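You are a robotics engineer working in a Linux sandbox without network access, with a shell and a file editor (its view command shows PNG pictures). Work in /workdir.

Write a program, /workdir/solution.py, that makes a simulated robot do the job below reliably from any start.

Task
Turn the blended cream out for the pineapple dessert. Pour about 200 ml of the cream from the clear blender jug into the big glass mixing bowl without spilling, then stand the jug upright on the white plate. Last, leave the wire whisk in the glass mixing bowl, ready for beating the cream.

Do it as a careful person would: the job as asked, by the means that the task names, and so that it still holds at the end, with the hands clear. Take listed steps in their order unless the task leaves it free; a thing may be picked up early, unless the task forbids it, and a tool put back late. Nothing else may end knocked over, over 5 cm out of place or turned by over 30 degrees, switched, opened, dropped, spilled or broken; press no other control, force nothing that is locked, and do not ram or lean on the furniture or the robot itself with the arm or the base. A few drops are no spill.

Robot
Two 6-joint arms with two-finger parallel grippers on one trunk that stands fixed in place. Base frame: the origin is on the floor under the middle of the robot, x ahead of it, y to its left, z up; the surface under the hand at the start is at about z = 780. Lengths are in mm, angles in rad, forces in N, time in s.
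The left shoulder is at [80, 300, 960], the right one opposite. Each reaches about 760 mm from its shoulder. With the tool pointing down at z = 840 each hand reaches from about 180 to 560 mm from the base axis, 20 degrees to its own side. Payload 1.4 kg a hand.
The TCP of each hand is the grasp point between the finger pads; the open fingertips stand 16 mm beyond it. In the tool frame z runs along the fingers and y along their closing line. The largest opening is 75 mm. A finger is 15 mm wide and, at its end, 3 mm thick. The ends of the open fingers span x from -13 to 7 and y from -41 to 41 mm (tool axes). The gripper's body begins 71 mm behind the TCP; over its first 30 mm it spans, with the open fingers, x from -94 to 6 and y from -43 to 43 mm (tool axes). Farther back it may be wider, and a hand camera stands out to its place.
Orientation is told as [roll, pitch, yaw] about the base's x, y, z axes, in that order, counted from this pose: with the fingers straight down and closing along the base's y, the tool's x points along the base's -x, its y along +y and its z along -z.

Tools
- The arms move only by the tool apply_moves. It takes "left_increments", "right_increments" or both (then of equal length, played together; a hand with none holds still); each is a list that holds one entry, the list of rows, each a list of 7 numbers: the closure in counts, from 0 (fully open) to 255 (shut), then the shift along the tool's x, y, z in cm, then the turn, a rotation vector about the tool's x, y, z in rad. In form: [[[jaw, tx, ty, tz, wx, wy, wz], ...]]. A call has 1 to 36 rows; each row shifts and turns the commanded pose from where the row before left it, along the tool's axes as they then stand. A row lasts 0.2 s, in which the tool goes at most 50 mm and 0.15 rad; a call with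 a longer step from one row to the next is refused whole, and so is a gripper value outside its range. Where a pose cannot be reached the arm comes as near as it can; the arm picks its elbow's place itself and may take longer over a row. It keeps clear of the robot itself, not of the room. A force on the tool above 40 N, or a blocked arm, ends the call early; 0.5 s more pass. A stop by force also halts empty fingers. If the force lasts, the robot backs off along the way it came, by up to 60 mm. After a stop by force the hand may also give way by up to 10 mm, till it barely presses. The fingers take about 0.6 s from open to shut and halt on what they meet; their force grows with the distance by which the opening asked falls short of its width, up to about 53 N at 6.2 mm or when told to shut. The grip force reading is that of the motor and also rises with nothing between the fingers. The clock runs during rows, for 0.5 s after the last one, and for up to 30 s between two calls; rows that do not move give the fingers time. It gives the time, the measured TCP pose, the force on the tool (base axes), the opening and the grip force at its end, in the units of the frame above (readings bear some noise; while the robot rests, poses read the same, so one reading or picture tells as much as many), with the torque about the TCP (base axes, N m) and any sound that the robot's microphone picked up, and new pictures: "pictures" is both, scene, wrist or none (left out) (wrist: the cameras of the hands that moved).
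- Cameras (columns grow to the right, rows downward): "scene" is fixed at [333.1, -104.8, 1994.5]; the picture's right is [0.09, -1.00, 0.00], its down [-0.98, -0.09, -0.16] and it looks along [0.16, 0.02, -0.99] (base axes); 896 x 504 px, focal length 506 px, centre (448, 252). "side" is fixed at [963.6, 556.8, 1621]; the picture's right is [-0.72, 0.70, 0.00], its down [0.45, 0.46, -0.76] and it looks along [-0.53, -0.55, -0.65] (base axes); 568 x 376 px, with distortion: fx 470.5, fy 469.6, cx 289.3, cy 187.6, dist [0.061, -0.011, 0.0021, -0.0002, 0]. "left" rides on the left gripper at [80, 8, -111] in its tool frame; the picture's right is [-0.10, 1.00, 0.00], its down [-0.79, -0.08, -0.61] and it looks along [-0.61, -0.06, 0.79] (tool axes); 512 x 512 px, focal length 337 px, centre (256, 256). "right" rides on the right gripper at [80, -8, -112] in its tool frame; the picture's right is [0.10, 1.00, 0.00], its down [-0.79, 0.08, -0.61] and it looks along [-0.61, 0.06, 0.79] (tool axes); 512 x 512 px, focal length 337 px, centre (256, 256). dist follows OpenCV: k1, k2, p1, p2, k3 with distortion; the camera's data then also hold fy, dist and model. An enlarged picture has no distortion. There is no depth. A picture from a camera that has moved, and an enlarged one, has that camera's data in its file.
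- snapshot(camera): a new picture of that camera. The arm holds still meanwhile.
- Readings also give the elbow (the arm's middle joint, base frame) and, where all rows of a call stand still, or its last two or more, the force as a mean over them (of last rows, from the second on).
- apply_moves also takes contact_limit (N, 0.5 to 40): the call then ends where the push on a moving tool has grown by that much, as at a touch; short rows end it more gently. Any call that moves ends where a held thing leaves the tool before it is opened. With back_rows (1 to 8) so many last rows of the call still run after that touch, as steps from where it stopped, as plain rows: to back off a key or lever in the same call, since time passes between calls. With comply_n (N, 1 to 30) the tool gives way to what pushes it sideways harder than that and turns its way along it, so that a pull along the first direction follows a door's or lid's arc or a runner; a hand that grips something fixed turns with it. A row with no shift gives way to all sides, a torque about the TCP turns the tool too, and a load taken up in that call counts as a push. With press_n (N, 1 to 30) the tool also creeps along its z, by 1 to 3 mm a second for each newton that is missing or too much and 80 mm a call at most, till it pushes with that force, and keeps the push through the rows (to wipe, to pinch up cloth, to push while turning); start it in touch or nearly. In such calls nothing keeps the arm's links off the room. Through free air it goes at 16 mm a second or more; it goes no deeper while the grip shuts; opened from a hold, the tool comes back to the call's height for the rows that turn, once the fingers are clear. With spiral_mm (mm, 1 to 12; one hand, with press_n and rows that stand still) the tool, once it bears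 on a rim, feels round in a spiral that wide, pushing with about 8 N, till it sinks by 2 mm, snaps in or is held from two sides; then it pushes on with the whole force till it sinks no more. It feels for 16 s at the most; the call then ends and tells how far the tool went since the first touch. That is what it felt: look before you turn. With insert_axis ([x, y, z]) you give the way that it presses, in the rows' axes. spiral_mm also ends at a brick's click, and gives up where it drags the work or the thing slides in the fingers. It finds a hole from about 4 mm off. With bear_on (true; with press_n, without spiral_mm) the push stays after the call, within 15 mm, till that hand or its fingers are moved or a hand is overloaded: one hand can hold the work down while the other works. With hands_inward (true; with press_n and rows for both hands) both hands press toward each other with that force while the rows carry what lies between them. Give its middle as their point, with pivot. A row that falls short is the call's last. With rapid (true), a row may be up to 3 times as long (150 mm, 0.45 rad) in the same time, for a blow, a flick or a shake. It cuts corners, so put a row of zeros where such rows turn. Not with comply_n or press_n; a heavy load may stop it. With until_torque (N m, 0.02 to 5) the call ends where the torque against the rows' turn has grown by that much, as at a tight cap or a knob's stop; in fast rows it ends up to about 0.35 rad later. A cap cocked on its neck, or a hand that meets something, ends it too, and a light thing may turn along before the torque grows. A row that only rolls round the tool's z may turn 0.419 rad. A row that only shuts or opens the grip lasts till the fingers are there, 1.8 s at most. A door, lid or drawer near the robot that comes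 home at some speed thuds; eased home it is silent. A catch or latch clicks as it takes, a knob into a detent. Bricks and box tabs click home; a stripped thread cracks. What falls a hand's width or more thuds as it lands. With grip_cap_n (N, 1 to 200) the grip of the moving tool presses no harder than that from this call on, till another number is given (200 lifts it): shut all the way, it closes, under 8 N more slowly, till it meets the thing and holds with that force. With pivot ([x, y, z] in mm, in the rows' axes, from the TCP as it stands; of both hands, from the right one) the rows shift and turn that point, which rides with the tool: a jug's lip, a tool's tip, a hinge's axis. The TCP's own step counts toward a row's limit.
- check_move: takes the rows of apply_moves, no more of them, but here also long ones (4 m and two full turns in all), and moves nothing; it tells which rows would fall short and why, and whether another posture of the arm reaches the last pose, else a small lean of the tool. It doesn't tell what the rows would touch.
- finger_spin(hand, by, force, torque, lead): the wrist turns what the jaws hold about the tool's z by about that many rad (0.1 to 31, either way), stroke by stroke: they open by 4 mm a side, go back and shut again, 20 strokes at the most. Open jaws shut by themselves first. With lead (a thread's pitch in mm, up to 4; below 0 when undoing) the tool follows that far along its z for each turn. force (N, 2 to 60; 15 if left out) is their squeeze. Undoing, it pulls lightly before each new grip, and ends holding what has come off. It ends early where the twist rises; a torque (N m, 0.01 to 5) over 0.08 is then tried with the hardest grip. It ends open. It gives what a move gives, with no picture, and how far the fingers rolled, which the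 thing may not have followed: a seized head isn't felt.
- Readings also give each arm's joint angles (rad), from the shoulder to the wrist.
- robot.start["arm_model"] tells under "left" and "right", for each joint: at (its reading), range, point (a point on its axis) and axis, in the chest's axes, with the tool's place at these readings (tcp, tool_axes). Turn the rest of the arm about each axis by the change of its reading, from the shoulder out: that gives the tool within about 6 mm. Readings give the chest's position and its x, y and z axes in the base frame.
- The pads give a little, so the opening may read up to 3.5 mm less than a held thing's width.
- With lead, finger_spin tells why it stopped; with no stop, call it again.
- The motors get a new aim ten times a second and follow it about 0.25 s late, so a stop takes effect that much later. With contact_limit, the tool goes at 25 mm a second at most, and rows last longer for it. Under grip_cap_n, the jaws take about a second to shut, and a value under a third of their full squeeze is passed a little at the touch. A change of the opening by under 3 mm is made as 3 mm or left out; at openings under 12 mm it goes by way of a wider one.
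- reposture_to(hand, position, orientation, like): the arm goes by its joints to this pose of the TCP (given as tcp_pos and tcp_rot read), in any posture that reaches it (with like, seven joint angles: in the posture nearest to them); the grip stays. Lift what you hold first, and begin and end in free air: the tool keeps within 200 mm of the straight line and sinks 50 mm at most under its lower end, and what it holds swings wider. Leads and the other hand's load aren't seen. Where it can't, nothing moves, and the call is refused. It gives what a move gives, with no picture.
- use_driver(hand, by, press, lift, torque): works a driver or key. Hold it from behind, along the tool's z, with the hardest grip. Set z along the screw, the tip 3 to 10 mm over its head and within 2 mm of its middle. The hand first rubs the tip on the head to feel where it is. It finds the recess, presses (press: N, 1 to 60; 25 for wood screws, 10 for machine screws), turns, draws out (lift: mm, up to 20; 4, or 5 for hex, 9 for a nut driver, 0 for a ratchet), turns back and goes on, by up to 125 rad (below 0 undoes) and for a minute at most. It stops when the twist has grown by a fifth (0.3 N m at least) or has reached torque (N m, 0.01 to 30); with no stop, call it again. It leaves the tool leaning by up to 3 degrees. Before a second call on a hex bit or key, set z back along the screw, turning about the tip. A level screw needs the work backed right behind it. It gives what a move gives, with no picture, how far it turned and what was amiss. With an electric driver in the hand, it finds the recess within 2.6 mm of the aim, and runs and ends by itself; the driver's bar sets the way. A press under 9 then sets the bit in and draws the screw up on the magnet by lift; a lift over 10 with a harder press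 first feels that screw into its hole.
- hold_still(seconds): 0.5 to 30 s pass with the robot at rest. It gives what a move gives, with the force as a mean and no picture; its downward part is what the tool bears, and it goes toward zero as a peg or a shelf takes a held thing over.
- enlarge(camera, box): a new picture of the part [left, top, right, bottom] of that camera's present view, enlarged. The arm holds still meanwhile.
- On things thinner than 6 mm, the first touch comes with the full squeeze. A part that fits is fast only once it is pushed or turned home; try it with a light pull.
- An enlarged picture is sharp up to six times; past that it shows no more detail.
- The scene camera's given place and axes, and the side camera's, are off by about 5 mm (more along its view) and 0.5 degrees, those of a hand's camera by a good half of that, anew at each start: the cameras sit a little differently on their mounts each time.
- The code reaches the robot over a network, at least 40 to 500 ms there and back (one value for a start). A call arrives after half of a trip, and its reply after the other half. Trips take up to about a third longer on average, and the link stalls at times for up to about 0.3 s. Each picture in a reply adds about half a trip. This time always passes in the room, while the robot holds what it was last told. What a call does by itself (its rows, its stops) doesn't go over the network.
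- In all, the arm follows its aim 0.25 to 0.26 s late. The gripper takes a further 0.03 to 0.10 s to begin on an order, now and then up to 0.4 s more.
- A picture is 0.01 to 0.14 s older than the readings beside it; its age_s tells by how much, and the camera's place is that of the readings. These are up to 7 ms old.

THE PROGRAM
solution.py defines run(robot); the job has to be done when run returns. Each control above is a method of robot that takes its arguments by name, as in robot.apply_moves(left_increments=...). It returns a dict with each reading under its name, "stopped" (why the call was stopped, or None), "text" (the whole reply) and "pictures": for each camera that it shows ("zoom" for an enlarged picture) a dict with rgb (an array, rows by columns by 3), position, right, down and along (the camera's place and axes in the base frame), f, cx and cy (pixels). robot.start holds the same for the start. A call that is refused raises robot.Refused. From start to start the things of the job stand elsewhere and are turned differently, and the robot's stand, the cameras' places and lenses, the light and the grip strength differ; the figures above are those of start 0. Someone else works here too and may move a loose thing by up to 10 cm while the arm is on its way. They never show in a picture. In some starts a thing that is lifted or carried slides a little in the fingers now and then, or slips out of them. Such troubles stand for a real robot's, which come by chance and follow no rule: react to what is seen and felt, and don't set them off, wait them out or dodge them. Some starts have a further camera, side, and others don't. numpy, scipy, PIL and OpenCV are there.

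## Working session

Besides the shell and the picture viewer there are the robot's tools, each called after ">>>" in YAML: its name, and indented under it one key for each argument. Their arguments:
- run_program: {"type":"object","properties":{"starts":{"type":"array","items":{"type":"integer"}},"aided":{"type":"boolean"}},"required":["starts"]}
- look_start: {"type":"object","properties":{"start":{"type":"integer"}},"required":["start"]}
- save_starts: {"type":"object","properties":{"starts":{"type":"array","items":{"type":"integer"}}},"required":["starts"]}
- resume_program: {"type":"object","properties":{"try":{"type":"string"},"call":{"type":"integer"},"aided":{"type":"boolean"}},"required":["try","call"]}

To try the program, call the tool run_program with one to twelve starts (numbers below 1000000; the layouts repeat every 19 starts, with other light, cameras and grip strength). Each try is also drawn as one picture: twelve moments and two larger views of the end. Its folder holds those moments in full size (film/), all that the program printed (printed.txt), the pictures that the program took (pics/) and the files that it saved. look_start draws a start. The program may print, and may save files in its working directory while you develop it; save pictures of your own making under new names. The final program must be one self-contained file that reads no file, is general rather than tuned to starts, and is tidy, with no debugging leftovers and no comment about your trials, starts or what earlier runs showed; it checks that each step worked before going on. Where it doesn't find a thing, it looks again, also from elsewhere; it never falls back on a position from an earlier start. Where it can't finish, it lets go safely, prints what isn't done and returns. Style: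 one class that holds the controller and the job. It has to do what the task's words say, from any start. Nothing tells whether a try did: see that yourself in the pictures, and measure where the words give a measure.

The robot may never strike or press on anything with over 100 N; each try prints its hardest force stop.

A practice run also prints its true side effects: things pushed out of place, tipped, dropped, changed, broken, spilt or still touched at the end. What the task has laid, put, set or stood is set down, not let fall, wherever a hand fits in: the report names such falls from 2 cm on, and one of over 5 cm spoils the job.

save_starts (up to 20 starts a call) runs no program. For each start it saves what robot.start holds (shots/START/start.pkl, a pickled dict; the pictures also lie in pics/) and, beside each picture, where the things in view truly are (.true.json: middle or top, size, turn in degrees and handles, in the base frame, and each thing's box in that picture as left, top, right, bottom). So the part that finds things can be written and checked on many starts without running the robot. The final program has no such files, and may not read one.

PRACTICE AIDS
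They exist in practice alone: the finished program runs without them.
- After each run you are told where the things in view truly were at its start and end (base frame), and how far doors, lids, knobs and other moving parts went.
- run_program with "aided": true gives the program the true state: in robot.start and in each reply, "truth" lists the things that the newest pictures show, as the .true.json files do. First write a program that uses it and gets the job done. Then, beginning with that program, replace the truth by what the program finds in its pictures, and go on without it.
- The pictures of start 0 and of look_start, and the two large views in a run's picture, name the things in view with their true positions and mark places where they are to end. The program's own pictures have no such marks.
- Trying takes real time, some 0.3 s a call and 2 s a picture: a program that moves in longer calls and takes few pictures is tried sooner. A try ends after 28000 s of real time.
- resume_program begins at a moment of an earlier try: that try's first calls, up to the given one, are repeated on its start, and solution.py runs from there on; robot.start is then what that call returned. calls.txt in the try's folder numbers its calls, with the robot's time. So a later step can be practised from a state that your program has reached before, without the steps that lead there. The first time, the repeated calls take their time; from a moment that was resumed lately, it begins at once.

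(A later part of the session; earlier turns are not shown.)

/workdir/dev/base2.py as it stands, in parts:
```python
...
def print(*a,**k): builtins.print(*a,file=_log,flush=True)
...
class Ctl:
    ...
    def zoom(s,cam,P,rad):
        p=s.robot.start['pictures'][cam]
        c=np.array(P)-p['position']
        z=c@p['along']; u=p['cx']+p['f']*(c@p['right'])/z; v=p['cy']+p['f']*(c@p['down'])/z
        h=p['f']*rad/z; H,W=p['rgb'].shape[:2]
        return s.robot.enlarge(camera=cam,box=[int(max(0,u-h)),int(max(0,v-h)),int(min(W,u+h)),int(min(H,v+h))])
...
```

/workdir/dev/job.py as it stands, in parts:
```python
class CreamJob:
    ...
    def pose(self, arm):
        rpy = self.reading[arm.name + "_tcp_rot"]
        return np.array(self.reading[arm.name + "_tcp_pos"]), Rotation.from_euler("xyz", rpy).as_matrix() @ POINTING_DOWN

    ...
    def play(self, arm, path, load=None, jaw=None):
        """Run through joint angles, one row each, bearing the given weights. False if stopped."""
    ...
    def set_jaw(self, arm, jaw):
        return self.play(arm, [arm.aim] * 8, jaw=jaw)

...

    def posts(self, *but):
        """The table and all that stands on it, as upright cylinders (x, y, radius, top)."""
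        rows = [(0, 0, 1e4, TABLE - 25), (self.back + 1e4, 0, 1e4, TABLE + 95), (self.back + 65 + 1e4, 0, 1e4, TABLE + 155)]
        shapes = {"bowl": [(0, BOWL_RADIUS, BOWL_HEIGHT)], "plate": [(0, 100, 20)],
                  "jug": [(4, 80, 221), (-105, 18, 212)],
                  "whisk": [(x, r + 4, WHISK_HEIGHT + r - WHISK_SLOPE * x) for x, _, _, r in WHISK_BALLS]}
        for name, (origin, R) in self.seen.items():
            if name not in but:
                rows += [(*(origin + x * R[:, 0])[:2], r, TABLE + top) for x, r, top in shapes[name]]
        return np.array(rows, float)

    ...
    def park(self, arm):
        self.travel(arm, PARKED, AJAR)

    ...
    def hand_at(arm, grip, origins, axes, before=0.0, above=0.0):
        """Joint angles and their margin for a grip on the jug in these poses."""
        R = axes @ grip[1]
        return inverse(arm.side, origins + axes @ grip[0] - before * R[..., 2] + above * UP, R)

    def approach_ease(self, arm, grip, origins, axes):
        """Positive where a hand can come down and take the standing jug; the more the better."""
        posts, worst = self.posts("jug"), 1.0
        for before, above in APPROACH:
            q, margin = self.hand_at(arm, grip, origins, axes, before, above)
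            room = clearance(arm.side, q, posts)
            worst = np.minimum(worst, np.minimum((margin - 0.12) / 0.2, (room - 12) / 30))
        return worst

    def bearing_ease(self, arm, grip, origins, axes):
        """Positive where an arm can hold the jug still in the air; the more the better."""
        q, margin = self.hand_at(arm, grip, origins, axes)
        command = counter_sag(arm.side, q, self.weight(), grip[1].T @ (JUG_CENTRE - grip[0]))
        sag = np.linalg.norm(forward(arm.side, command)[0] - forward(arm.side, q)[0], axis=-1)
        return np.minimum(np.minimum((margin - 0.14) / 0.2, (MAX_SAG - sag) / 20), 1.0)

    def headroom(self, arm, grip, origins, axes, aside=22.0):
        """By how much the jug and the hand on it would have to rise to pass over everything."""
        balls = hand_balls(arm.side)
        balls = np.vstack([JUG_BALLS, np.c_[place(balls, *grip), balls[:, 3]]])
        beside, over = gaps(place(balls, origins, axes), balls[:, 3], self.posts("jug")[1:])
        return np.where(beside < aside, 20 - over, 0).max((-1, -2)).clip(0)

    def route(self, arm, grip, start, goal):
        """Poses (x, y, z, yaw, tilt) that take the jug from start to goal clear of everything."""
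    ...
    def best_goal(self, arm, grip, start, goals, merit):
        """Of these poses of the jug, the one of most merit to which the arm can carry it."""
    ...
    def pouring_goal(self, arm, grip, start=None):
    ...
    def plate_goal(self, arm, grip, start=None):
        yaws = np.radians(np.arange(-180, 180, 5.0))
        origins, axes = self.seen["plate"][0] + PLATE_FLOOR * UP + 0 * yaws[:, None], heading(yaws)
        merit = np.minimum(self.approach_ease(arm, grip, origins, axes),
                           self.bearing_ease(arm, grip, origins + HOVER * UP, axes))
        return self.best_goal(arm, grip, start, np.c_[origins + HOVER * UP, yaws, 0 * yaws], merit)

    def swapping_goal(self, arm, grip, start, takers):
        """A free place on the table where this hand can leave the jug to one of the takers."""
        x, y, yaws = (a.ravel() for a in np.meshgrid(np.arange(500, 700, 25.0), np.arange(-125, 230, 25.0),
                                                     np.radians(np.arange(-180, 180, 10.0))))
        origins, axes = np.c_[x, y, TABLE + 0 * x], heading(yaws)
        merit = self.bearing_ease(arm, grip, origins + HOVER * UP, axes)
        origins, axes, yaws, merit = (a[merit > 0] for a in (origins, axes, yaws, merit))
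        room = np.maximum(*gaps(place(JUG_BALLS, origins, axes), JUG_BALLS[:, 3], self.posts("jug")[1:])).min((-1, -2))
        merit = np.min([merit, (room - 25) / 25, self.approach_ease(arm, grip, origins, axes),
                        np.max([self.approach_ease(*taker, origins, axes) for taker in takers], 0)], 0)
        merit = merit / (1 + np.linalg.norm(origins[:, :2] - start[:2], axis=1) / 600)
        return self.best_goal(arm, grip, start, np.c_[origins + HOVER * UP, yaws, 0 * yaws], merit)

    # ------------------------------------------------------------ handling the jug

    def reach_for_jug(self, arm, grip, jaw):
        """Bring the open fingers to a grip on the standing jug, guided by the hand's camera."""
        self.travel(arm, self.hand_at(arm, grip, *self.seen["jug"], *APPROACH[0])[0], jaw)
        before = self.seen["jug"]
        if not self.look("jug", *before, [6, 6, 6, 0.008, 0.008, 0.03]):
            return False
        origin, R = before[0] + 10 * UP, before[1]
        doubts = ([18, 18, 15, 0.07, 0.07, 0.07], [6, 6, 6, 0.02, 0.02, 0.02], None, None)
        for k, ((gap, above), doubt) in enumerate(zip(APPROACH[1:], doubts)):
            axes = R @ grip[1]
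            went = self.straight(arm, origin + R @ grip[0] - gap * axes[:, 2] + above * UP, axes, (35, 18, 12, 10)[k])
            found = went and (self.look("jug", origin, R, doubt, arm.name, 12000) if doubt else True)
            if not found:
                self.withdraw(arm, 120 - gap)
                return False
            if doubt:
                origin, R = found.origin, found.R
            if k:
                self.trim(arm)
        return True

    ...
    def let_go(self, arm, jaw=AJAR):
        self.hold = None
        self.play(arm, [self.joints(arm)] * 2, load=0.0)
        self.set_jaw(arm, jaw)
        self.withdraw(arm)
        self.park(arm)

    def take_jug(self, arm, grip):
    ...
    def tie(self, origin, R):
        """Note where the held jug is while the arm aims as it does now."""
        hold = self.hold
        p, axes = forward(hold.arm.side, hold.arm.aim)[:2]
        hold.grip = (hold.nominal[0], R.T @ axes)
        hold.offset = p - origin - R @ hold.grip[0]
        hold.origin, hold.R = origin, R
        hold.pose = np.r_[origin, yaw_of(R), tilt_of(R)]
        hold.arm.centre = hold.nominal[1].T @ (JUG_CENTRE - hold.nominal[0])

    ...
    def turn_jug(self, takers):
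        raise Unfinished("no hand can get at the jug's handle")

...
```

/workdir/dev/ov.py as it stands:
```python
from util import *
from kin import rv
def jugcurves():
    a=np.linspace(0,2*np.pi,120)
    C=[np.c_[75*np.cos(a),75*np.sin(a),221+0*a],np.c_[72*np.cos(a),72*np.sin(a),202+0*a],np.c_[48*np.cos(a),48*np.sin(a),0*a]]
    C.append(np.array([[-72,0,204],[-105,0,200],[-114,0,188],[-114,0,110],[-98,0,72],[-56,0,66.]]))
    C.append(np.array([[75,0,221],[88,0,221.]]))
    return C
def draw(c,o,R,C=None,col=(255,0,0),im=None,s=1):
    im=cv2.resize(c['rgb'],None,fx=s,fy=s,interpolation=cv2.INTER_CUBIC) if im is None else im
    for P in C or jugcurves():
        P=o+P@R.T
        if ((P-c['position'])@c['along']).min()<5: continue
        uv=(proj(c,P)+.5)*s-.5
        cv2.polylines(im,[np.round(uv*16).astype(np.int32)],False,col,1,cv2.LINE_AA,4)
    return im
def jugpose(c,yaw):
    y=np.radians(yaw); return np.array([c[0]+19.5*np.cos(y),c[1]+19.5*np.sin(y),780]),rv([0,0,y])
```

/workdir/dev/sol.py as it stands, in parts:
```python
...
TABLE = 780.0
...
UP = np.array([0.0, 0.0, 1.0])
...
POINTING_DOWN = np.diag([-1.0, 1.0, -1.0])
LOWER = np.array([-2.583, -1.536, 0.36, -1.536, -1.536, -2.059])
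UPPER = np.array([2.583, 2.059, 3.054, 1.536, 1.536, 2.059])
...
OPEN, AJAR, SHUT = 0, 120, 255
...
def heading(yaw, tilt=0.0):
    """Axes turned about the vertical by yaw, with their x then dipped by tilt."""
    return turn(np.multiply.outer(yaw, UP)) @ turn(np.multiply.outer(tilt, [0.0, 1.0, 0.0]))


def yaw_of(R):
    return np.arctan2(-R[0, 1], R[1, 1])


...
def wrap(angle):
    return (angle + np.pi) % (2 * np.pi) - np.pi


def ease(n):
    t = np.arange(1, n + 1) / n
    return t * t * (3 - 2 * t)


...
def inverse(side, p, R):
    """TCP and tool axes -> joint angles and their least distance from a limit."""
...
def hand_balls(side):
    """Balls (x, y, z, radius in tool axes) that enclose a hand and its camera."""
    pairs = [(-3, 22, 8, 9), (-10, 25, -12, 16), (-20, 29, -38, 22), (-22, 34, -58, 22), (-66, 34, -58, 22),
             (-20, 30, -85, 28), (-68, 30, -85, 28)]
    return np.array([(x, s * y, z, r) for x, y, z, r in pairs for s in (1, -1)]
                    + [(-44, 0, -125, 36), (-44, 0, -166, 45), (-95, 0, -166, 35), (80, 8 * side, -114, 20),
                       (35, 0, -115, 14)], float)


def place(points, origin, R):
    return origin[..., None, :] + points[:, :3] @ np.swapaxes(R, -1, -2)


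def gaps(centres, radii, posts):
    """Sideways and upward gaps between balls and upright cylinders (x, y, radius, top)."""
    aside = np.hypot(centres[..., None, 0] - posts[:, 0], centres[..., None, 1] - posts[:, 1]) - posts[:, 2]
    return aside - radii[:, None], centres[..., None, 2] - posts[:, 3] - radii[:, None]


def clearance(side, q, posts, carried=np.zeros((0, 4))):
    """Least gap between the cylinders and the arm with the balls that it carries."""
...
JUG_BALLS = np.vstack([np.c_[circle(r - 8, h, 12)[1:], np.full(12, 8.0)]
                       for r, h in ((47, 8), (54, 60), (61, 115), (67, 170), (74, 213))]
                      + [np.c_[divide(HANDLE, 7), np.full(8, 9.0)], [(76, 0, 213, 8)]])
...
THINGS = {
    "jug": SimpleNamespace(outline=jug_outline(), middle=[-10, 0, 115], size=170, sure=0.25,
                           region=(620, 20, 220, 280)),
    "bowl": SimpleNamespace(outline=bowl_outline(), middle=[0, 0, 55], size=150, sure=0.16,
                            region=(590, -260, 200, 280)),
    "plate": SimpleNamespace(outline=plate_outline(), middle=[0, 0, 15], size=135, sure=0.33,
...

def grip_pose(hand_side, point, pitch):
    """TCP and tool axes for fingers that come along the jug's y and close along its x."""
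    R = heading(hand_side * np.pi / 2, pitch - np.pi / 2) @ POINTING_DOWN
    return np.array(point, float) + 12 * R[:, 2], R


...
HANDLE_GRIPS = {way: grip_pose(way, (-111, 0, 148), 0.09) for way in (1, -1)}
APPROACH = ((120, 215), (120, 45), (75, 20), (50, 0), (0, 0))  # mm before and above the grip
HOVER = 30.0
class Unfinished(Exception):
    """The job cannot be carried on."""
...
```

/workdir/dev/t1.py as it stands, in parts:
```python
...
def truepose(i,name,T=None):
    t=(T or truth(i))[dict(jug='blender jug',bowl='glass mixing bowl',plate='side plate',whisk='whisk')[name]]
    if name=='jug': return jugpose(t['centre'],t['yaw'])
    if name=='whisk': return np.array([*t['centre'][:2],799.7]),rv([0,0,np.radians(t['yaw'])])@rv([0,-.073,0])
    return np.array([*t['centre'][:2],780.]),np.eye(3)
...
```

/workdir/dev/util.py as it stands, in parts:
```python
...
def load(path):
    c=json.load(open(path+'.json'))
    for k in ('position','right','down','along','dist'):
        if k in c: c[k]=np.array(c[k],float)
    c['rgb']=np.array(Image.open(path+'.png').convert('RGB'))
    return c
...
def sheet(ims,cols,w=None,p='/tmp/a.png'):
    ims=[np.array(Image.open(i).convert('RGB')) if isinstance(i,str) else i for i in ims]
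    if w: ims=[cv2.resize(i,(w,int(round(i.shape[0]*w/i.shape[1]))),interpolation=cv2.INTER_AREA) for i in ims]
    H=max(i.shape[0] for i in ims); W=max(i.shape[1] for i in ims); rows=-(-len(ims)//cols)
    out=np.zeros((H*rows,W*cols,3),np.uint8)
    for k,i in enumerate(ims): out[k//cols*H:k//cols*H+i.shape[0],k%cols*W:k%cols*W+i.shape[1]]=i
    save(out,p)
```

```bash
            way, load = np.vstack([[hold.pose] * 3, way]), np.r_[np.array([0.3, 0.6, 0.85]) * self.weight(), load]
            hold.standing = False
        self.move_jug(way, load)

    def check_held(self):
        """See where the held jug has really got to."""
        hold = self.hold
        for spread, tries in (([12, 12, 14, 0.06, 0.06, 0.06], 8000), ([30, 30, 30, 0.2, 0.2, 0.2], 60000)):
            found = self.look("jug", hold.origin, hold.R, spread, tries=tries)
            if found:
                self.tie(found.origin, found.R)
                return found
        return None

    def set_down(self, goal):
        """Carry the jug to hover at goal, set it upright there, lower it and let go."""
        hold = self.hold
        self.carry(goal)
        for _ in range(4):
            if not self.check_held():
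                break
            if np.linalg.norm(hold.pose[:2] - goal[:2]) < 5 and hold.R[2, 2] > np.cos(0.03):
                break
            goal = np.r_[goal[:3], hold.pose[3], 0]
            self.move_jug(hold.pose + (goal - hold.pose) * ease(5)[:, None])
        rest = np.r_[goal[:2], goal[2] - HOVER - 3, hold.pose[3], 0]
        way = np.vstack([hold.pose + (rest - hold.pose) * ease(12)[:, None], [rest] * 7])
        self.move_jug(way, self.weight() * np.r_[np.ones(12), 1 - ease(6), 0])
        self.seen["jug"] = self.resting("jug", rest, rest[3])
        self.let_go(hold.arm)

    def turn_jug(self, takers):
        raise Unfinished("no hand can get at the jug's handle")

    def fetch_jug(self, goal_for):
        """Get the jug into a hand that can take it to goal_for(arm, grip, start); returns that pose."""
        grips = [(arm, grip) for arm in self.arms.values() for grip in HANDLE_GRIPS.values()]
        for _ in range(10):
            hold = self.hold
            goal = goal_for(hold.arm, hold.nominal, hold.pose) if hold else None
            if goal is not None:
                return goal
            takers = [grip for grip in grips if goal_for(*grip) is not None]
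            if not takers:
                raise Unfinished("no arm can bring the jug to where it is needed")
            if hold:
                goal = self.swapping_goal(hold.arm, hold.nominal, hold.pose, takers)
                if goal is None:
                    raise Unfinished("there is no place to pass the jug on")
                self.set_down(goal)
                continue
            for name in THINGS:
                self.locate(name)
            origin, R = self.seen["jug"]
            start = np.r_[origin, yaw_of(R), 0]
            handy = sorted((grip for grip in grips if self.approach_ease(*grip, origin, R) > 0),
                           key=lambda grip: -self.approach_ease(*grip, origin, R))
            handy = ([grip for grip in handy if goal_for(*grip, start) is not None]
                     or [grip for grip in handy if self.swapping_goal(*grip, start, takers) is not None])
            if handy:
                self.take_jug(*handy[0])
            else:
                self.turn_jug(takers)
        raise Unfinished("the jug could not be taken by its handle")
EOF
cat > plan2.py <<'EOF'
exec(open('sol.py').read()+open('job.py').read())
import pickle,sys,time
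from t1 import truepose
np.set_printoptions(linewidth=200,suppress=True,precision=0)
def fmt(v): return None if v is None else '(%d,%d hd %d)'%(v[0],v[1],np.degrees(wrap(v[3]+np.pi)))
for i in map(int,sys.argv[1:]) if sys.argv[1:] else range(19):
    j=CreamJob(SimpleNamespace(start=pickle.load(open('../shots/0/start.pkl','rb'))))
    for n in THINGS: j.seen[n]=truepose(i,n)
    o,R=j.seen['jug']; j.back=max(700,place(JUG_BALLS,o,R)[:,0].max()+32); start=np.r_[o,yaw_of(R),0]; t=time.time()
    grips={n[0].upper()+'+-'[w<0]:(a,g) for n,a in j.arms.items() for w,g in HANDLE_GRIPS.items()}
    pour={k:j.pouring_goal(*g) for k,g in grips.items()}; plate={k:j.plate_goal(*g) for k,g in grips.items()}
    handy={k:round(float(j.approach_ease(*g,o,R)),2) for k,g in grips.items()}
    s=f'{i} back {j.back:.0f} handy '+str({k:v for k,v in handy.items() if v>-.5})+' pour '+str({k:int(np.degrees(v[3])) for k,v in pour.items() if v is not None})+' plate '+str({k:int(np.degrees(wrap(v[3]+np.pi))) for k,v in plate.items() if v is not None})
    for k in handy:
        if handy[k]>0:
            d=j.pouring_goal(*grips[k],start)
            s+=f' | {k}: '+('direct' if d is not None else str(fmt(j.swapping_goal(*grips[k],start,[grips[m] for m in pour if pour[m] is not None]))))
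    for k,v in pour.items():
        if v is not None: s+=f' || {k}->'+str(fmt(j.swapping_goal(*grips[k],v,[grips[m] for m in plate if plate[m] is not None])))
    print(s,round(time.time()-t,1))
EOF
python plan2.py
```

```text
0 back 730 handy {'R+': 0.62} pour {'R+': -45, 'R-': 35} plate {'L+': 75, 'L-': -75} | R+: direct || R+->(575,-125 hd 70) || R-->None 0.2
1 back 751 handy {'R+': -0.16} pour {'R+': -55, 'R-': 35} plate {'L+': 60, 'L-': -85} || R+->(650,-125 hd 70) || R-->None 0.1
2 back 814 handy {'L-': 0.85} pour {'R+': -35, 'R-': 45} plate {'L+': 45, 'L-': -65} | L-: (575,25 hd -90) || R+->(575,-50 hd 80) || R-->None 0.2
3 back 745 handy {'L-': -0.14} pour {'R+': -35, 'R-': 45} plate {'L+': 60, 'L-': -60} || R+->(575,-50 hd 80) || R-->None 0.1
4 back 727 handy {'L-': 0.52, 'R-': 0.23} pour {'R+': -55, 'R-': 29} plate {'L+': 60, 'L-': -80} | L-: (600,100 hd -70) | R-: direct || R+->(575,-100 hd 70) || R-->None 0.2
5 back 741 handy {'L+': 0.69, 'R+': 0.69} pour {'R+': -35, 'R-': 50} plate {'L+': 75, 'L-': -75} | L+: (500,150 hd 120) | R+: direct || R+->(550,0 hd 80) || R-->None 0.2
6 back 700 handy {'L+': 0.26, 'R+': 0.54} pour {'R+': -55, 'R-': 35} plate {'L+': 60, 'L-': -80} | L+: None | R+: direct || R+->(575,-100 hd 70) || R-->None 0.2
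7 back 774 handy {} pour {'R+': -35, 'R-': 45} plate {'L+': 45, 'L-': -55} || R+->(575,50 hd 90) || R-->None 0.1
8 back 793 handy {} pour {'R+': -25, 'R-': 55} plate {'L+': 75, 'L-': -65} || R+->None || R-->None 0.1
9 back 772 handy {'R-': 1.0} pour {'R+': -45, 'R-': 35} plate {'L+': 65, 'L-': -65} | R-: direct || R+->(600,-50 hd 80) || R-->None 0.1
10 back 705 handy {'L+': 0.85} pour {'L+': -80, 'L-': -10, 'R+': -29, 'R-': 55} plate {'L+': 75, 'L-': -60} | L+: direct || L+->(525,75 hd 29) || L-->(575,200 hd -70) || R+->(525,50 hd 90) || R-->None 0.3
11 back 805 handy {} pour {'R+': -25, 'R-': 55} plate {'L+': 75, 'L-': -60} || R+->(575,50 hd 90) || R-->None 0.1
12 back 756 handy {'R+': 0.23} pour {'R+': -45, 'R-': 35} plate {'L+': 49, 'L-': -55} | R+: direct || R+->(600,-100 hd 70) || R-->None 0.1
13 back 752 handy {'L-': 0.8, 'R-': 0.35} pour {'R+': -35, 'R-': 50} plate {'L+': 60, 'L-': -90} | L-: (575,50 hd -80) | R-: direct || R+->(525,-25 hd 80) || R-->None 0.2
14 back 849 handy {'R-': -0.18} pour {'R+': -29, 'R-': 45} plate {'L+': 54, 'L-': -70} || R+->None || R-->None 0.1
15 back 700 handy {'R-': -0.21} pour {'R+': -45, 'R-': 35} plate {'L+': 75, 'L-': -65} || R+->(575,-100 hd 70) || R-->None 0.1
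16 back 750 handy {'L+': 0.85} pour {'R+': -29, 'R-': 50} plate {'L+': 54, 'L-': -60} | L+: None || R+->(550,25 hd 90) || R-->None 0.2
17 back 760 handy {'L+': 0.53} pour {'R+': -45, 'R-': 35} plate {'L+': 75, 'L-': -85} | L+: None || R+->(625,-125 hd 70) || R-->None 0.2
18 back 740 handy {'R+': 0.04} pour {'R+': -29, 'R-': 50} plate {'L+': 75, 'L-': -60} | R+: direct || R+->(550,0 hd 80) || R-->None 0.1
```

```bash
cd /workdir/dev; sed -i 's/^APPROACH = .*/APPROACH = ((85, 215), (85, 50), (68, 12), (48, 0), (0, 0))  # mm before and above the grip/' sol.py; cat > plan3.py <<'EOF'
exec(open('sol.py').read()+open('job.py').read())
import pickle,sys,time
from t1 import truepose
np.set_printoptions(linewidth=200,suppress=True,precision=2)
for i,k in ((1,'R+'),(1,'L-'),(3,'R+'),(3,'L-'),(8,'R+'),(8,'L-'),(14,'R-'),(15,'R-'),(15,'L-'),(18,'R+'),(12,'R+'),(16,'R+'),(2,'L-')):
    j=CreamJob(SimpleNamespace(start=pickle.load(open('../shots/0/start.pkl','rb'))))
    for n in THINGS: j.seen[n]=truepose(i,n)
    o,R=j.seen['jug']
    grips={n[0].upper()+'+-'[w<0]:(a,g) for n,a in j.arms.items() for w,g in HANDLE_GRIPS.items()}
    a,g=grips[k]; out=[]
    for b,u in APPROACH:
        q,m=j.hand_at(a,g,o,R,b,u); P=j.posts('jug'); c=[clearance(a.side,q,p[None]) for p in P]
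        out.append('m%.2f(q%d) c%d(p%d)'%(m,np.minimum(q-LOWER,UPPER-q).argmin()+1,min(c),np.argmin(c)))
    print(i,k,*out,q)
j.seen={n:truepose(4,n) for n in THINGS}
a,g=grips['R-']; v=j.pouring_goal(a,g); w=j.route(a,g,v,np.array([575,25,810,np.pi/2,0])); q,m=j.hand_at(a,g,w[:,:3],heading(w[:,3],w[:,4])); print(np.c_[w,q,m][::2])
EOF
python plan3.py
```

```text
1 R+ m0.15(q5) c179(p3) m0.15(q5) c38(p3) m0.18(q5) c51(p5) m0.22(q5) c45(p5) m0.31(q5) c50(p7) [ 0.25  0.75  1.69 -0.6   1.22 -0.25]
1 L- m-0.12(q3) c184(p1) m0.11(q5) c95(p4) m0.14(q5) c55(p4) m0.17(q5) c41(p4) m0.26(q5) c51(p4) [-0.36  0.89  1.4  -0.4  -1.28  0.31]
3 R+ m0.11(q5) c179(p3) m0.11(q5) c14(p3) m0.14(q5) c-18(p3) m0.18(q5) c-5(p3) m0.27(q5) c30(p3) [ 0.28  0.77  1.64 -0.54  1.27 -0.29]
3 L- m0.15(q5) c185(p1) m0.15(q5) c95(p4) m0.18(q5) c55(p4) m0.22(q5) c52(p4) m0.31(q5) c82(p0) [-0.35  0.82  1.55 -0.53 -1.23  0.26]
8 R+ m0.69(q5) c179(p3) m0.69(q5) c14(p3) m0.72(q5) c0(p3) m0.75(q5) c11(p3) m0.81(q5) c45(p3) [ 0.51  1.    1.25 -0.56  0.73 -0.08]
8 L- m-1.51(q4) c152(p12) m-1.28(q4) c73(p4) m-1.21(q4) c42(p4) m-1.16(q4) c31(p4) m-1.09(q4) c28(p4) [-0.09  1.49  0.24  2.62 -1.31  2.79]
14 R- m0.50(q3) c178(p2) m1.00(q4) c33(p3) m0.94(q4) c24(p3) m0.85(q3) c16(p3) m0.35(q3) c-14(p2) [ 0.39  1.27  0.71 -0.32 -0.3   0.03]
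15 R- m1.20(q3) c179(p3) m0.66(q4) c58(p12) m0.52(q4) c19(p12) m0.50(q4) c5(p12) m0.59(q4) c37(p12) [ 0.38  0.64  1.97 -0.94  0.01 -0.  ]
15 L- m-0.12(q3) c158(p3) m0.19(q5) c58(p12) m0.22(q5) c19(p12) m0.25(q5) c5(p12) m0.29(q3) c30(p11) [-0.84  1.28  0.65 -0.1   1.21 -0.24]
18 R+ m0.73(q5) c179(p3) m0.73(q5) c22(p3) m0.70(q4) c21(p11) m0.68(q4) c28(p11) m0.75(q4) c53(p9) [ 0.51  0.78  1.69 -0.78  0.68 -0.07]
12 R+ m1.21(q3) c196(p3) m0.76(q4) c58(p12) m0.65(q4) c21(p11) m0.65(q4) c18(p10) m0.77(q4) c23(p9) [ 0.58  0.83  1.6  -0.77  0.15 -0.01]
16 R+ m-0.12(q3) c184(p12) m0.60(q3) c85(p7) m0.55(q3) c48(p6) m0.40(q3) c37(p5) m-0.12(q3) c37(p4) [ 0.79  1.5   0.24 -0.05 -0.78  0.09]
2 L- m0.37(q5) c170(p2) m0.37(q5) c95(p4) m0.40(q5) c55(p4) m0.43(q5) c41(p4) m0.51(q5) c37(p4) [-0.38  1.04  1.16 -0.45 -1.03  0.15]
[[ 329.19 -532.48  902.84    0.52    1.     -0.16   -0.1     2.35   -0.6    -0.96   -0.93    0.57]
 [ 334.44 -520.57  908.68    0.55    0.98   -0.12   -0.13    2.34   -0.56   -0.97   -0.91    0.56]
 [ 348.91 -487.76  924.96    0.61    0.92   -0.03   -0.2     2.31   -0.44   -1.     -0.84    0.54]
 [ 370.65 -438.46  933.04    0.7     0.83    0.09   -0.25    2.28   -0.34   -1.03   -0.73    0.51]
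 [ 397.72 -377.07  932.36    0.82    0.72    0.24   -0.27    2.25   -0.28   -1.05   -0.61    0.49]
 [ 428.19 -307.97  922.05    0.95    0.6     0.36   -0.23    2.25   -0.3    -1.03   -0.47    0.5 ]
 [ 460.11 -235.57  900.12    1.08    0.47    0.45   -0.15    2.27   -0.41   -0.98   -0.35    0.56]
 [ 491.54 -164.28  871.75    1.22    0.34    0.5    -0.      2.27   -0.56   -0.89   -0.24    0.65]
 [ 520.55  -98.48  840.54    1.34    0.22    0.53    0.18    2.24   -0.73   -0.77   -0.14    0.76]
 [ 545.2   -42.58  823.58    1.44    0.12    0.53    0.34    2.15   -0.81   -0.67   -0.05    0.73]
 [ 563.54   -0.98  814.15    1.52    0.05    0.53    0.47    2.05   -0.84   -0.58    0.01    0.7 ]
 [ 573.65   21.93  810.49    1.57    0.01    0.53    0.54    1.98   -0.84   -0.53    0.05    0.7 ]
 [ 575.     25.    810.      1.57    0.      0.53    0.54    1.97   -0.84   -0.53    0.05    0.7 ]]
```

```bash
cd /workdir/dev; ls ../runs/022_start5/pics/*.png | xargs -n1 basename | tr '\n' ' '; python -c "
from util import *
import glob
f=sorted(glob.glob('../runs/022_start5/pics/*zoom.png'))
a=load(f[1][:-4])['rgb'][:,150:750]; b=load(f[3][:-4])['rgb'][:,150:750]
w=sorted(glob.glob('../runs/022_start5/pics/*right.png'))
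s=load('../shots/1/pics/000_scene')['rgb']
sheet([a,b,load(w[3][:-4])['rgb'],load(w[4][:-4])['rgb'],cv2.resize(s[60:360,480:840],None,fx=1.66,fy=1.66,interpolation=cv2.INTER_CUBIC)],3)"
```

```text
000_left.png 000_right.png 000_scene.png 000_side.png 006_zoom.png 012_right.png 014_right.png 018_right.png 021_right.png 022_zoom.png 025_scene.png 026_zoom.png 027_right.png 030_scene.png 031_zoom.png 033_scene.png 034_zoom.png 036_scene.png 037_zoom.png 039_scene.png 040_zoom.png 043_scene.png 044_zoom.png 046_scene.png 047_zoom.png 050_scene.png 051_zoom.png 054_scene.png 055_zoom.png 058_scene.png 059_zoom.png 
```

View /tmp/a.png

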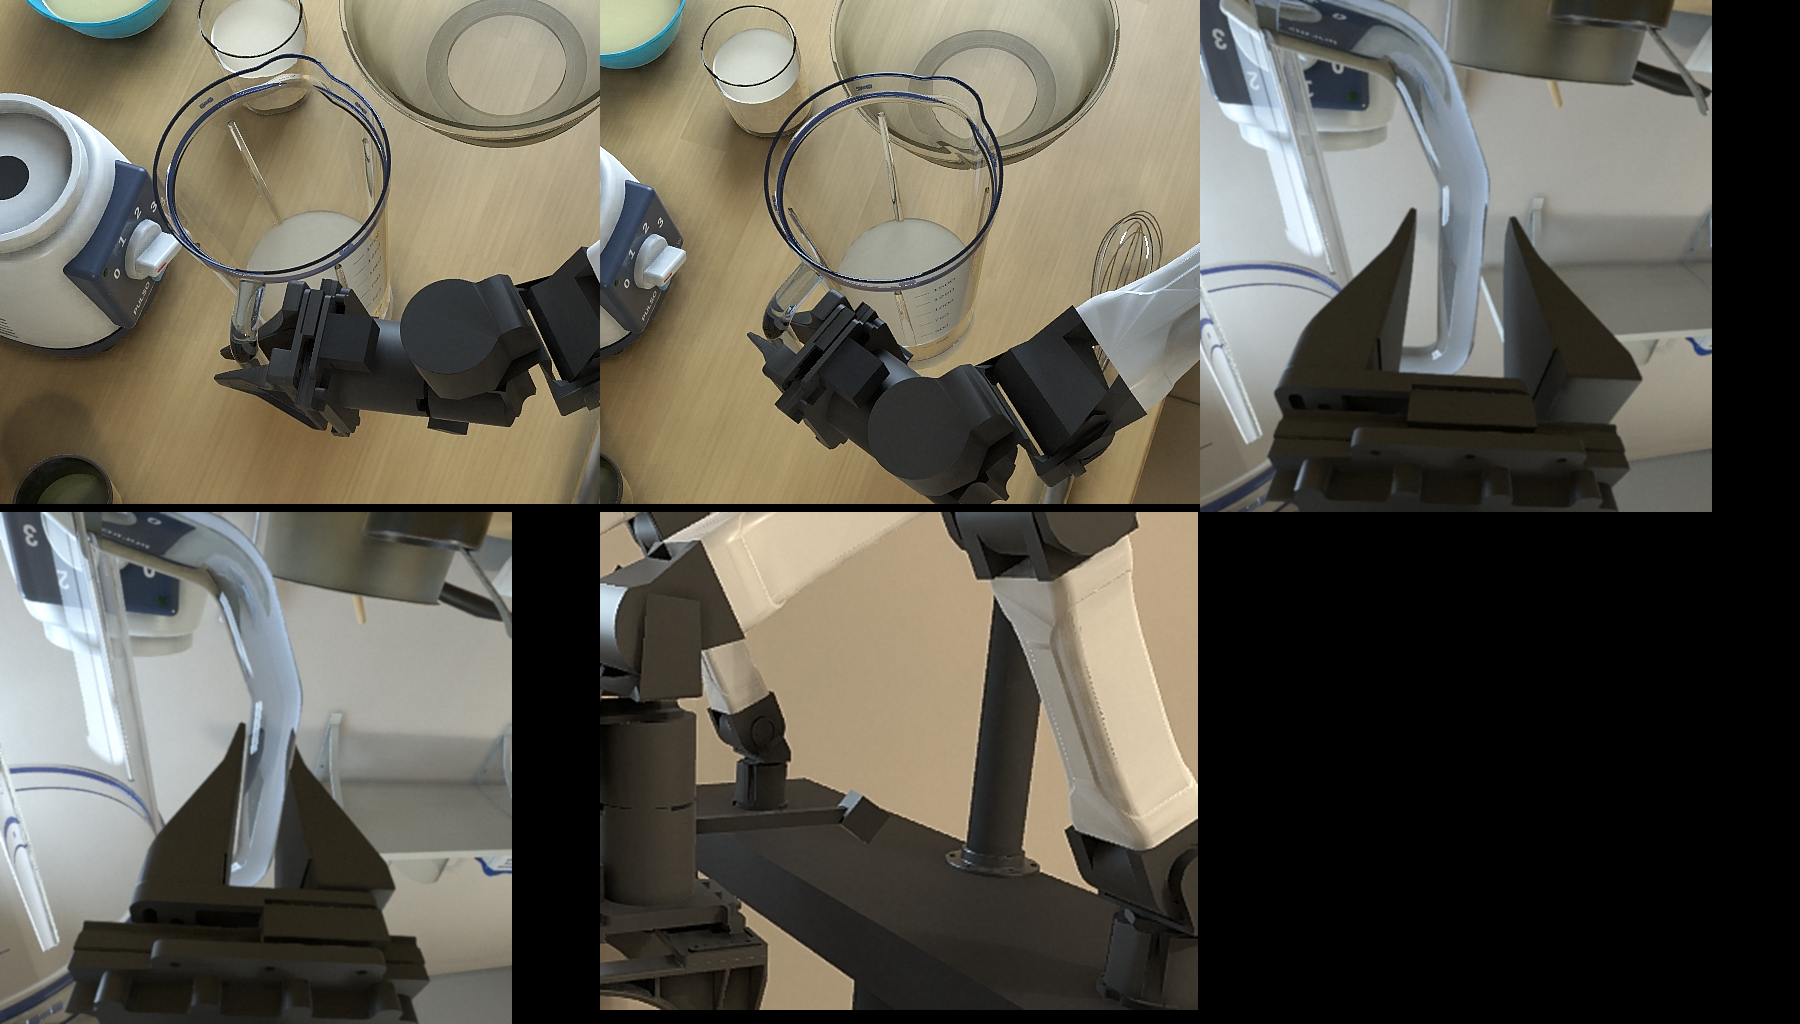

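```bash
cd /workdir/dev; python - <<'EOF'
s=open('sol.py').read()
s=s.replace("(80, 8 * side, -114, 20),\n                       (35, 0, -115, 14)]","(80, 8 * side, -114, 15),\n                       (40, 0, -120, 14)]")
i=s.index('def grip_pose'); j=s.index('HOVER =')
s=s[:i]+'''def grip_pose(way, point, pitch, past=0.0, around=0.0):
    """TCP and tool axes, in the jug's axes, for fingers that come along its wall and close across it."""
    R = heading(way * np.pi / 2, pitch - np.pi / 2) @ POINTING_DOWN
    return heading(around) @ (point + past * R[:, 2]), heading(around) @ R


# To lift the jug, one finger goes through its handle; to turn it where it stands, its rim is pinched.
HANDLE_GRIPS = [grip_pose(way, (-111, 0, 148), 0.09, 12) for way in (1, -1)]
RIM_GRIPS = [grip_pose(way, (-72, 0, 210), 0.65, around=np.radians(around))
             for way in (1, -1) for around in (*range(45, 150, 20), *range(-45, -150, -20))]
APPROACH = ((85, 215), (85, 50), (62, 24), (42, 10), (0, 0))  # mm before and above the grip
'''+s[j:]
open('sol.py','w').write(s)
s=open('job.py').read()
s=s.replace("(room - 12) / 30","(room - 6) / 25")
s=s.replace('''    def posts(self, *but):
        """The table and all that stands on it, as upright cylinders (x, y, radius, top)."""
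        rows = [(0, 0, 1e4, TABLE - 25), (self.back + 1e4, 0, 1e4, TABLE + 95), (self.back + 65 + 1e4, 0, 1e4, TABLE + 155)]
''','''    def posts(self, *but):
        """The crowded back of the table and the things of the job, as upright cylinders (x, y, radius, top)."""
        rows = [(self.back + 1e4, 0, 1e4, TABLE + 95), (self.back + 65 + 1e4, 0, 1e4, TABLE + 155)]
''').replace('self.posts("jug")[1:]','self.posts("jug")')
s=s.replace('''        beside, over = gaps(place(balls, origins, axes), balls[:, 3], self.posts("jug"))
        return''','''        beside, over = gaps(place(balls, origins, axes), balls[:, 3], self.posts("jug"))
        beside[..., :2] += aside
        return''')
i=s.index('    def turn_jug'); j=s.index('    def fetch_jug')
s=s[:i]+'''    def turn_jug(self, arm, grip, angle):
        """Pinch the rim and turn the jug where it stands."""
        if not self.reach_for_jug(arm, grip, AJAR):
            self.park(arm)
            return
        self.set_jaw(arm, SHUT)
        p, R = self.pose(arm)
        axis = p - R @ grip[1].T @ grip[0]
        swings = heading(angle * ease(int(abs(angle) / 0.05) + 5))
        self.play(arm, inverse(arm.side, axis + swings @ (p - axis), swings @ R)[0])
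        origin, R = self.seen["jug"]
        self.seen["jug"] = origin, heading(angle) @ R
        self.let_go(arm)

'''+s[j:]
i=s.index('    # ------------------------------------------------------------ handling the jug')
s=s[:i]+'''    def best_turn(self, takers):
        """Arm, grip on the rim and angle that best bring the handle round to one of the takers."""
        origin, R = self.seen["jug"]
        best = (0.0, None)
        for way in (1, -1):
            angles = way * np.radians(np.arange(0, 180, 5.0))
            origins, axes = origin + 0 * angles[:, None], heading(angles) @ R
            balls = place(JUG_BALLS[-9:], origins, axes)
            room = np.maximum(*gaps(balls, JUG_BALLS[-9:, 3], self.posts("jug"))).min((-1, -2))
            free = np.minimum.accumulate(room) >= min(room[0] - 3, 12)
            handy = free * np.max([self.approach_ease(*taker, origins, axes) for taker in takers], 0)
            worth = handy.clip(0, 0.7) / (1 + np.abs(angles))
            worth = np.max([np.r_[worth[k:], np.zeros(k)] * (0.3 / (1 + k) if k else 1) for k in range(len(worth))], 0)
            for arm in self.arms.values():
                for grip in RIM_GRIPS:
                    merit = worth * np.minimum.accumulate(self.approach_ease(arm, grip, origins, axes))
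                    k = 2 + merit[2:].argmax()
                    if merit[k] > best[0]:
                        best = (merit[k], (arm, grip, angles[k]))
        return best[1]

'''+s[i:]
i=s.index('            handy = sorted(')
s=s[:i]+'''            handy = sorted((grip for grip in grips if self.approach_ease(*grip, origin, R) > 0),
                           key=lambda grip: -self.approach_ease(*grip, origin, R))
            handy = [grip for grip in handy if goal_for(*grip, start) is not None]
            if handy:
                self.take_jug(*handy[0])
                continue
            turning = self.best_turn(takers)
            if turning is None:
                raise Unfinished("no hand can get at the jug's handle")
            self.turn_jug(*turning)
        raise Unfinished("the jug could not be taken by its handle")
'''
s=s.replace("HANDLE_GRIPS.values()","HANDLE_GRIPS")
open('job.py','w').write(s)
EOF
cat > plan2.py <<'EOF'
exec(open('sol.py').read()+open('job.py').read())
import pickle,sys,time
from t1 import truepose
np.set_printoptions(linewidth=200,suppress=True,precision=0)
def fmt(v): return None if v is None else '(%d,%d hd %d)'%(v[0],v[1],np.degrees(wrap(v[3]+np.pi)))
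for i in map(int,sys.argv[1:]) if sys.argv[1:] else range(19):
    j=CreamJob(SimpleNamespace(start=pickle.load(open('../shots/0/start.pkl','rb'))))
    for n in THINGS: j.seen[n]=truepose(i,n)
    o,R=j.seen['jug']; j.back=max(700,o[0]+50); start=np.r_[o,yaw_of(R),0]; t=time.time()
    grips={n[0].upper()+w:(a,g) for n,a in j.arms.items() for w,g in zip('+-',HANDLE_GRIPS)}
    pour={k:j.pouring_goal(*g) for k,g in grips.items()}; plate={k:j.plate_goal(*g) for k,g in grips.items()}
    s=f'{i} hd {np.degrees(wrap(start[3]+np.pi)):.0f} '
    for _ in range(3):
        o,R=j.seen['jug']; start=np.r_[o,yaw_of(R),0]
        handy={k:round(float(j.approach_ease(*g,o,R)),2) for k,g in grips.items() if pour[k] is not None}
        ok=[k for k in handy if handy[k]>0 and j.pouring_goal(*grips[k],start) is not None]
        if ok: s+=str({k:handy[k] for k in ok}); break
        b=j.best_turn([grips[m] for m in pour if pour[m] is not None])
        if b is None: s+='NO TURN'; break
        s+=f'turn {b[0].name} {np.degrees(b[2]):.0f} e{j.approach_ease(b[0],b[1],o,R):.1f} '; j.seen['jug']=o,heading(b[2])@R
    for k in ok:
        v=j.pouring_goal(*grips[k],start); w=j.route(*grips[k],start,v); s+=f' pour {np.degrees(v[3]):.0f} n{len(w)} up{w[:,2].max():.0f}'
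        s+=f' ->'+str(fmt(j.swapping_goal(*grips[k],v,[grips[m] for m in plate if plate[m] is not None])))
    print(s,round(time.time()-t,1))
EOF
python plan2.py
```

```text
0 hd 142 {'R+': 1.0} pour -45 n25 up899 ->(500,-100 hd 80) 0.1
1 hd 175 {'R+': 0.14} pour -55 n27 up899 ->(600,-125 hd 70) 0.1
2 hd -171 NO TURN 0.3
3 hd 179 NO TURN 0.3
4 hd -104 {'R-': 1.0} pour 30 n28 up943 ->(525,-75 hd -120) 0.1
5 hd 101 {'R+': 1.0} pour -35 n26 up905 ->(550,-25 hd 80) 0.1
6 hd 114 {'R+': 1.0} pour -55 n24 up902 ->(550,-125 hd 70) 0.1
7 hd 5 NO TURN 0.3
8 hd 161 {'R+': 0.11} pour -25 n30 up905 ->None 0.1
9 hd -80 {'R-': 1.0} pour 35 n30 up943 ->(575,-125 hd -130) 0.1
10 hd 80 {'L+': 1.0} pour -80 n22 up899 ->(525,100 hd 29) 0.1
11 hd -5 NO TURN 0.3
12 hd 132 {'R+': 0.88} pour -45 n26 up901 ->(600,-100 hd 70) 0.1
13 hd -85 {'R-': 0.86} pour 50 n30 up943 ->(550,-25 hd -120) 0.1
14 hd -85 {'R-': 0.23} pour 45 n30 up943 ->None 0.1
15 hd -68 {'R-': 0.56} pour 35 n28 up940 ->(550,-25 hd -120) 0.1
16 hd 90 NO TURN 0.3
17 hd 92 NO TURN 0.3
18 hd 158 {'R+': 0.88} pour -30 n28 up900 ->(525,0 hd 80) 0.1
```

```bash
cd /workdir/dev; python - <<'EOF'
s=open('sol.py').read()
i=s.index('def grip_pose'); j=s.index('HOVER =')
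s=s[:i]+'''def grip_on_jug(way, point, pitch, past, top, around=0.0):
    """A grip, in the jug's axes, for fingers that come along its wall and close across it.

    Its approach lists how far before and above the grip the hand halts on its way there."""
    R = heading(way * np.pi / 2, pitch - np.pi / 2) @ POINTING_DOWN
    return SimpleNamespace(point=heading(around) @ (point + past * R[:, 2]), axes=heading(around) @ R,
                           approach=((85, top), (85, min(top, 50)), (62, min(top, 24)), (42, 10), (0, 0)))


# To lift the jug, one finger goes through its handle; to turn it where it stands, its rim is pinched.
HANDLE_GRIPS = [grip_on_jug(way, (-111, 0, 148), 0.09, 12, 190) for way in (1, -1)]
RIM_GRIPS = [grip_on_jug(way, (-72, 0, 215), 0.5, 8, 45, np.radians(around))
             for way in (1, -1) for around in (*range(45, 155, 15), *range(-45, -155, -15))]
'''+s[j:]
open('sol.py','w').write(s)
s=open('job.py').read()
s=s.replace("grip[1]","grip.axes").replace("grip[0]","grip.point").replace("in APPROACH:","in grip.approach:").replace("*APPROACH[0]","*grip.approach[0]").replace("APPROACH[1:]","grip.approach[1:]")
s=s.replace("place(balls, *grip)","place(balls, grip.point, grip.axes)").replace("hold.grip = (hold.nominal[0], R.T @ axes)","hold.grip = SimpleNamespace(point=hold.nominal.point, axes=R.T @ axes)").replace("hold.nominal[1]","hold.nominal.axes").replace("hold.nominal[0]","hold.nominal.point")
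i=s.index('        merit = self.bearing_ease(arm, grip, origins + HOVER * UP, axes)\n        origins, axes, yaws'); j=s.index('        return self.best_goal(arm, grip, start, np.c_[origins + HOVER * UP, yaws, 0 * yaws], merit)\n\n    def best_turn')
s=s[:i]+'''        merit = self.approach_ease(arm, grip, origins, axes)
        origins, axes, yaws, merit = (a[merit > 0] for a in (origins, axes, yaws, merit))
        room = np.maximum(*gaps(place(JUG_BALLS, origins, axes), JUG_BALLS[:, 3], self.posts("jug"))).min((-1, -2))
        merit = np.min([merit, (room - 22) / 25,
                        np.max([self.approach_ease(*taker, origins, axes) for taker in takers], 0)], 0)
        merit *= np.where(self.bearing_ease(arm, grip, origins + HOVER * UP, axes) > 0, 1.0, 0.5)
        merit /= 1 + np.linalg.norm(origins[:, :2] - start[:2], axis=1) / 1000
'''+s[j:]
open('job.py','w').write(s)
EOF
python plan2.py
```

```text
0 hd 142 {'R+': 1.0} pour -45 n25 up899 ->(500,-100 hd 80) 0.4
1 hd 175 {'R+': 0.14} pour -55 n27 up899 ->(575,25 hd 90) 0.3
2 hd -171 NO TURN 0.4
3 hd 179 turn left -15 e1.0 {'R+': 1.0} pour -35 n24 up899 ->(575,25 hd 90) 0.7
4 hd -104 {'R-': 1.0} pour 30 n28 up943 ->(575,50 hd -80) 0.4
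5 hd 101 {'R+': 1.0} pour -35 n26 up905 ->(550,-25 hd 90) 0.4
6 hd 114 {'R+': 1.0} pour -55 n24 up902 ->(550,-125 hd 70) 0.4
7 hd 5 turn left -60 e1.0 turn left -30 e1.0 {'R-': 0.84} pour 45 n28 up942 ->(600,25 hd -80) 1.0
8 hd 161 {'R+': 0.11} pour -25 n30 up905 ->(575,175 hd 120) 0.3
9 hd -80 {'R-': 1.0} pour 35 n30 up943 ->(575,-100 hd -120) 0.3
10 hd 80 {'L+': 1.0} pour -80 n22 up899 ->(525,75 hd 49) 0.3
11 hd -5 turn left -55 e1.0 turn left -35 e1.0 {'R-': 0.66} pour 55 n30 up943 ->(600,175 hd -70) 1.0
12 hd 132 {'R+': 0.88} pour -45 n26 up901 ->(600,-100 hd 80) 0.4
13 hd -85 {'R-': 0.86} pour 50 n30 up943 ->(575,50 hd -90) 0.3
14 hd -85 {'R-': 0.23} pour 45 n30 up943 ->(650,75 hd -80) 0.3
15 hd -68 {'R-': 0.56} pour 35 n28 up940 ->(575,100 hd -70) 0.3
16 hd 90 turn left 10 e1.0 {'R+': 1.0} pour -30 n29 up905 ->(575,25 hd 90) 0.7
17 hd 92 turn left 25 e1.0 {'R+': 0.64} pour -45 n30 up899 ->(600,-100 hd 70) 0.7
18 hd 158 {'R+': 0.88} pour -30 n28 up900 ->(550,0 hd 90) 0.3
```

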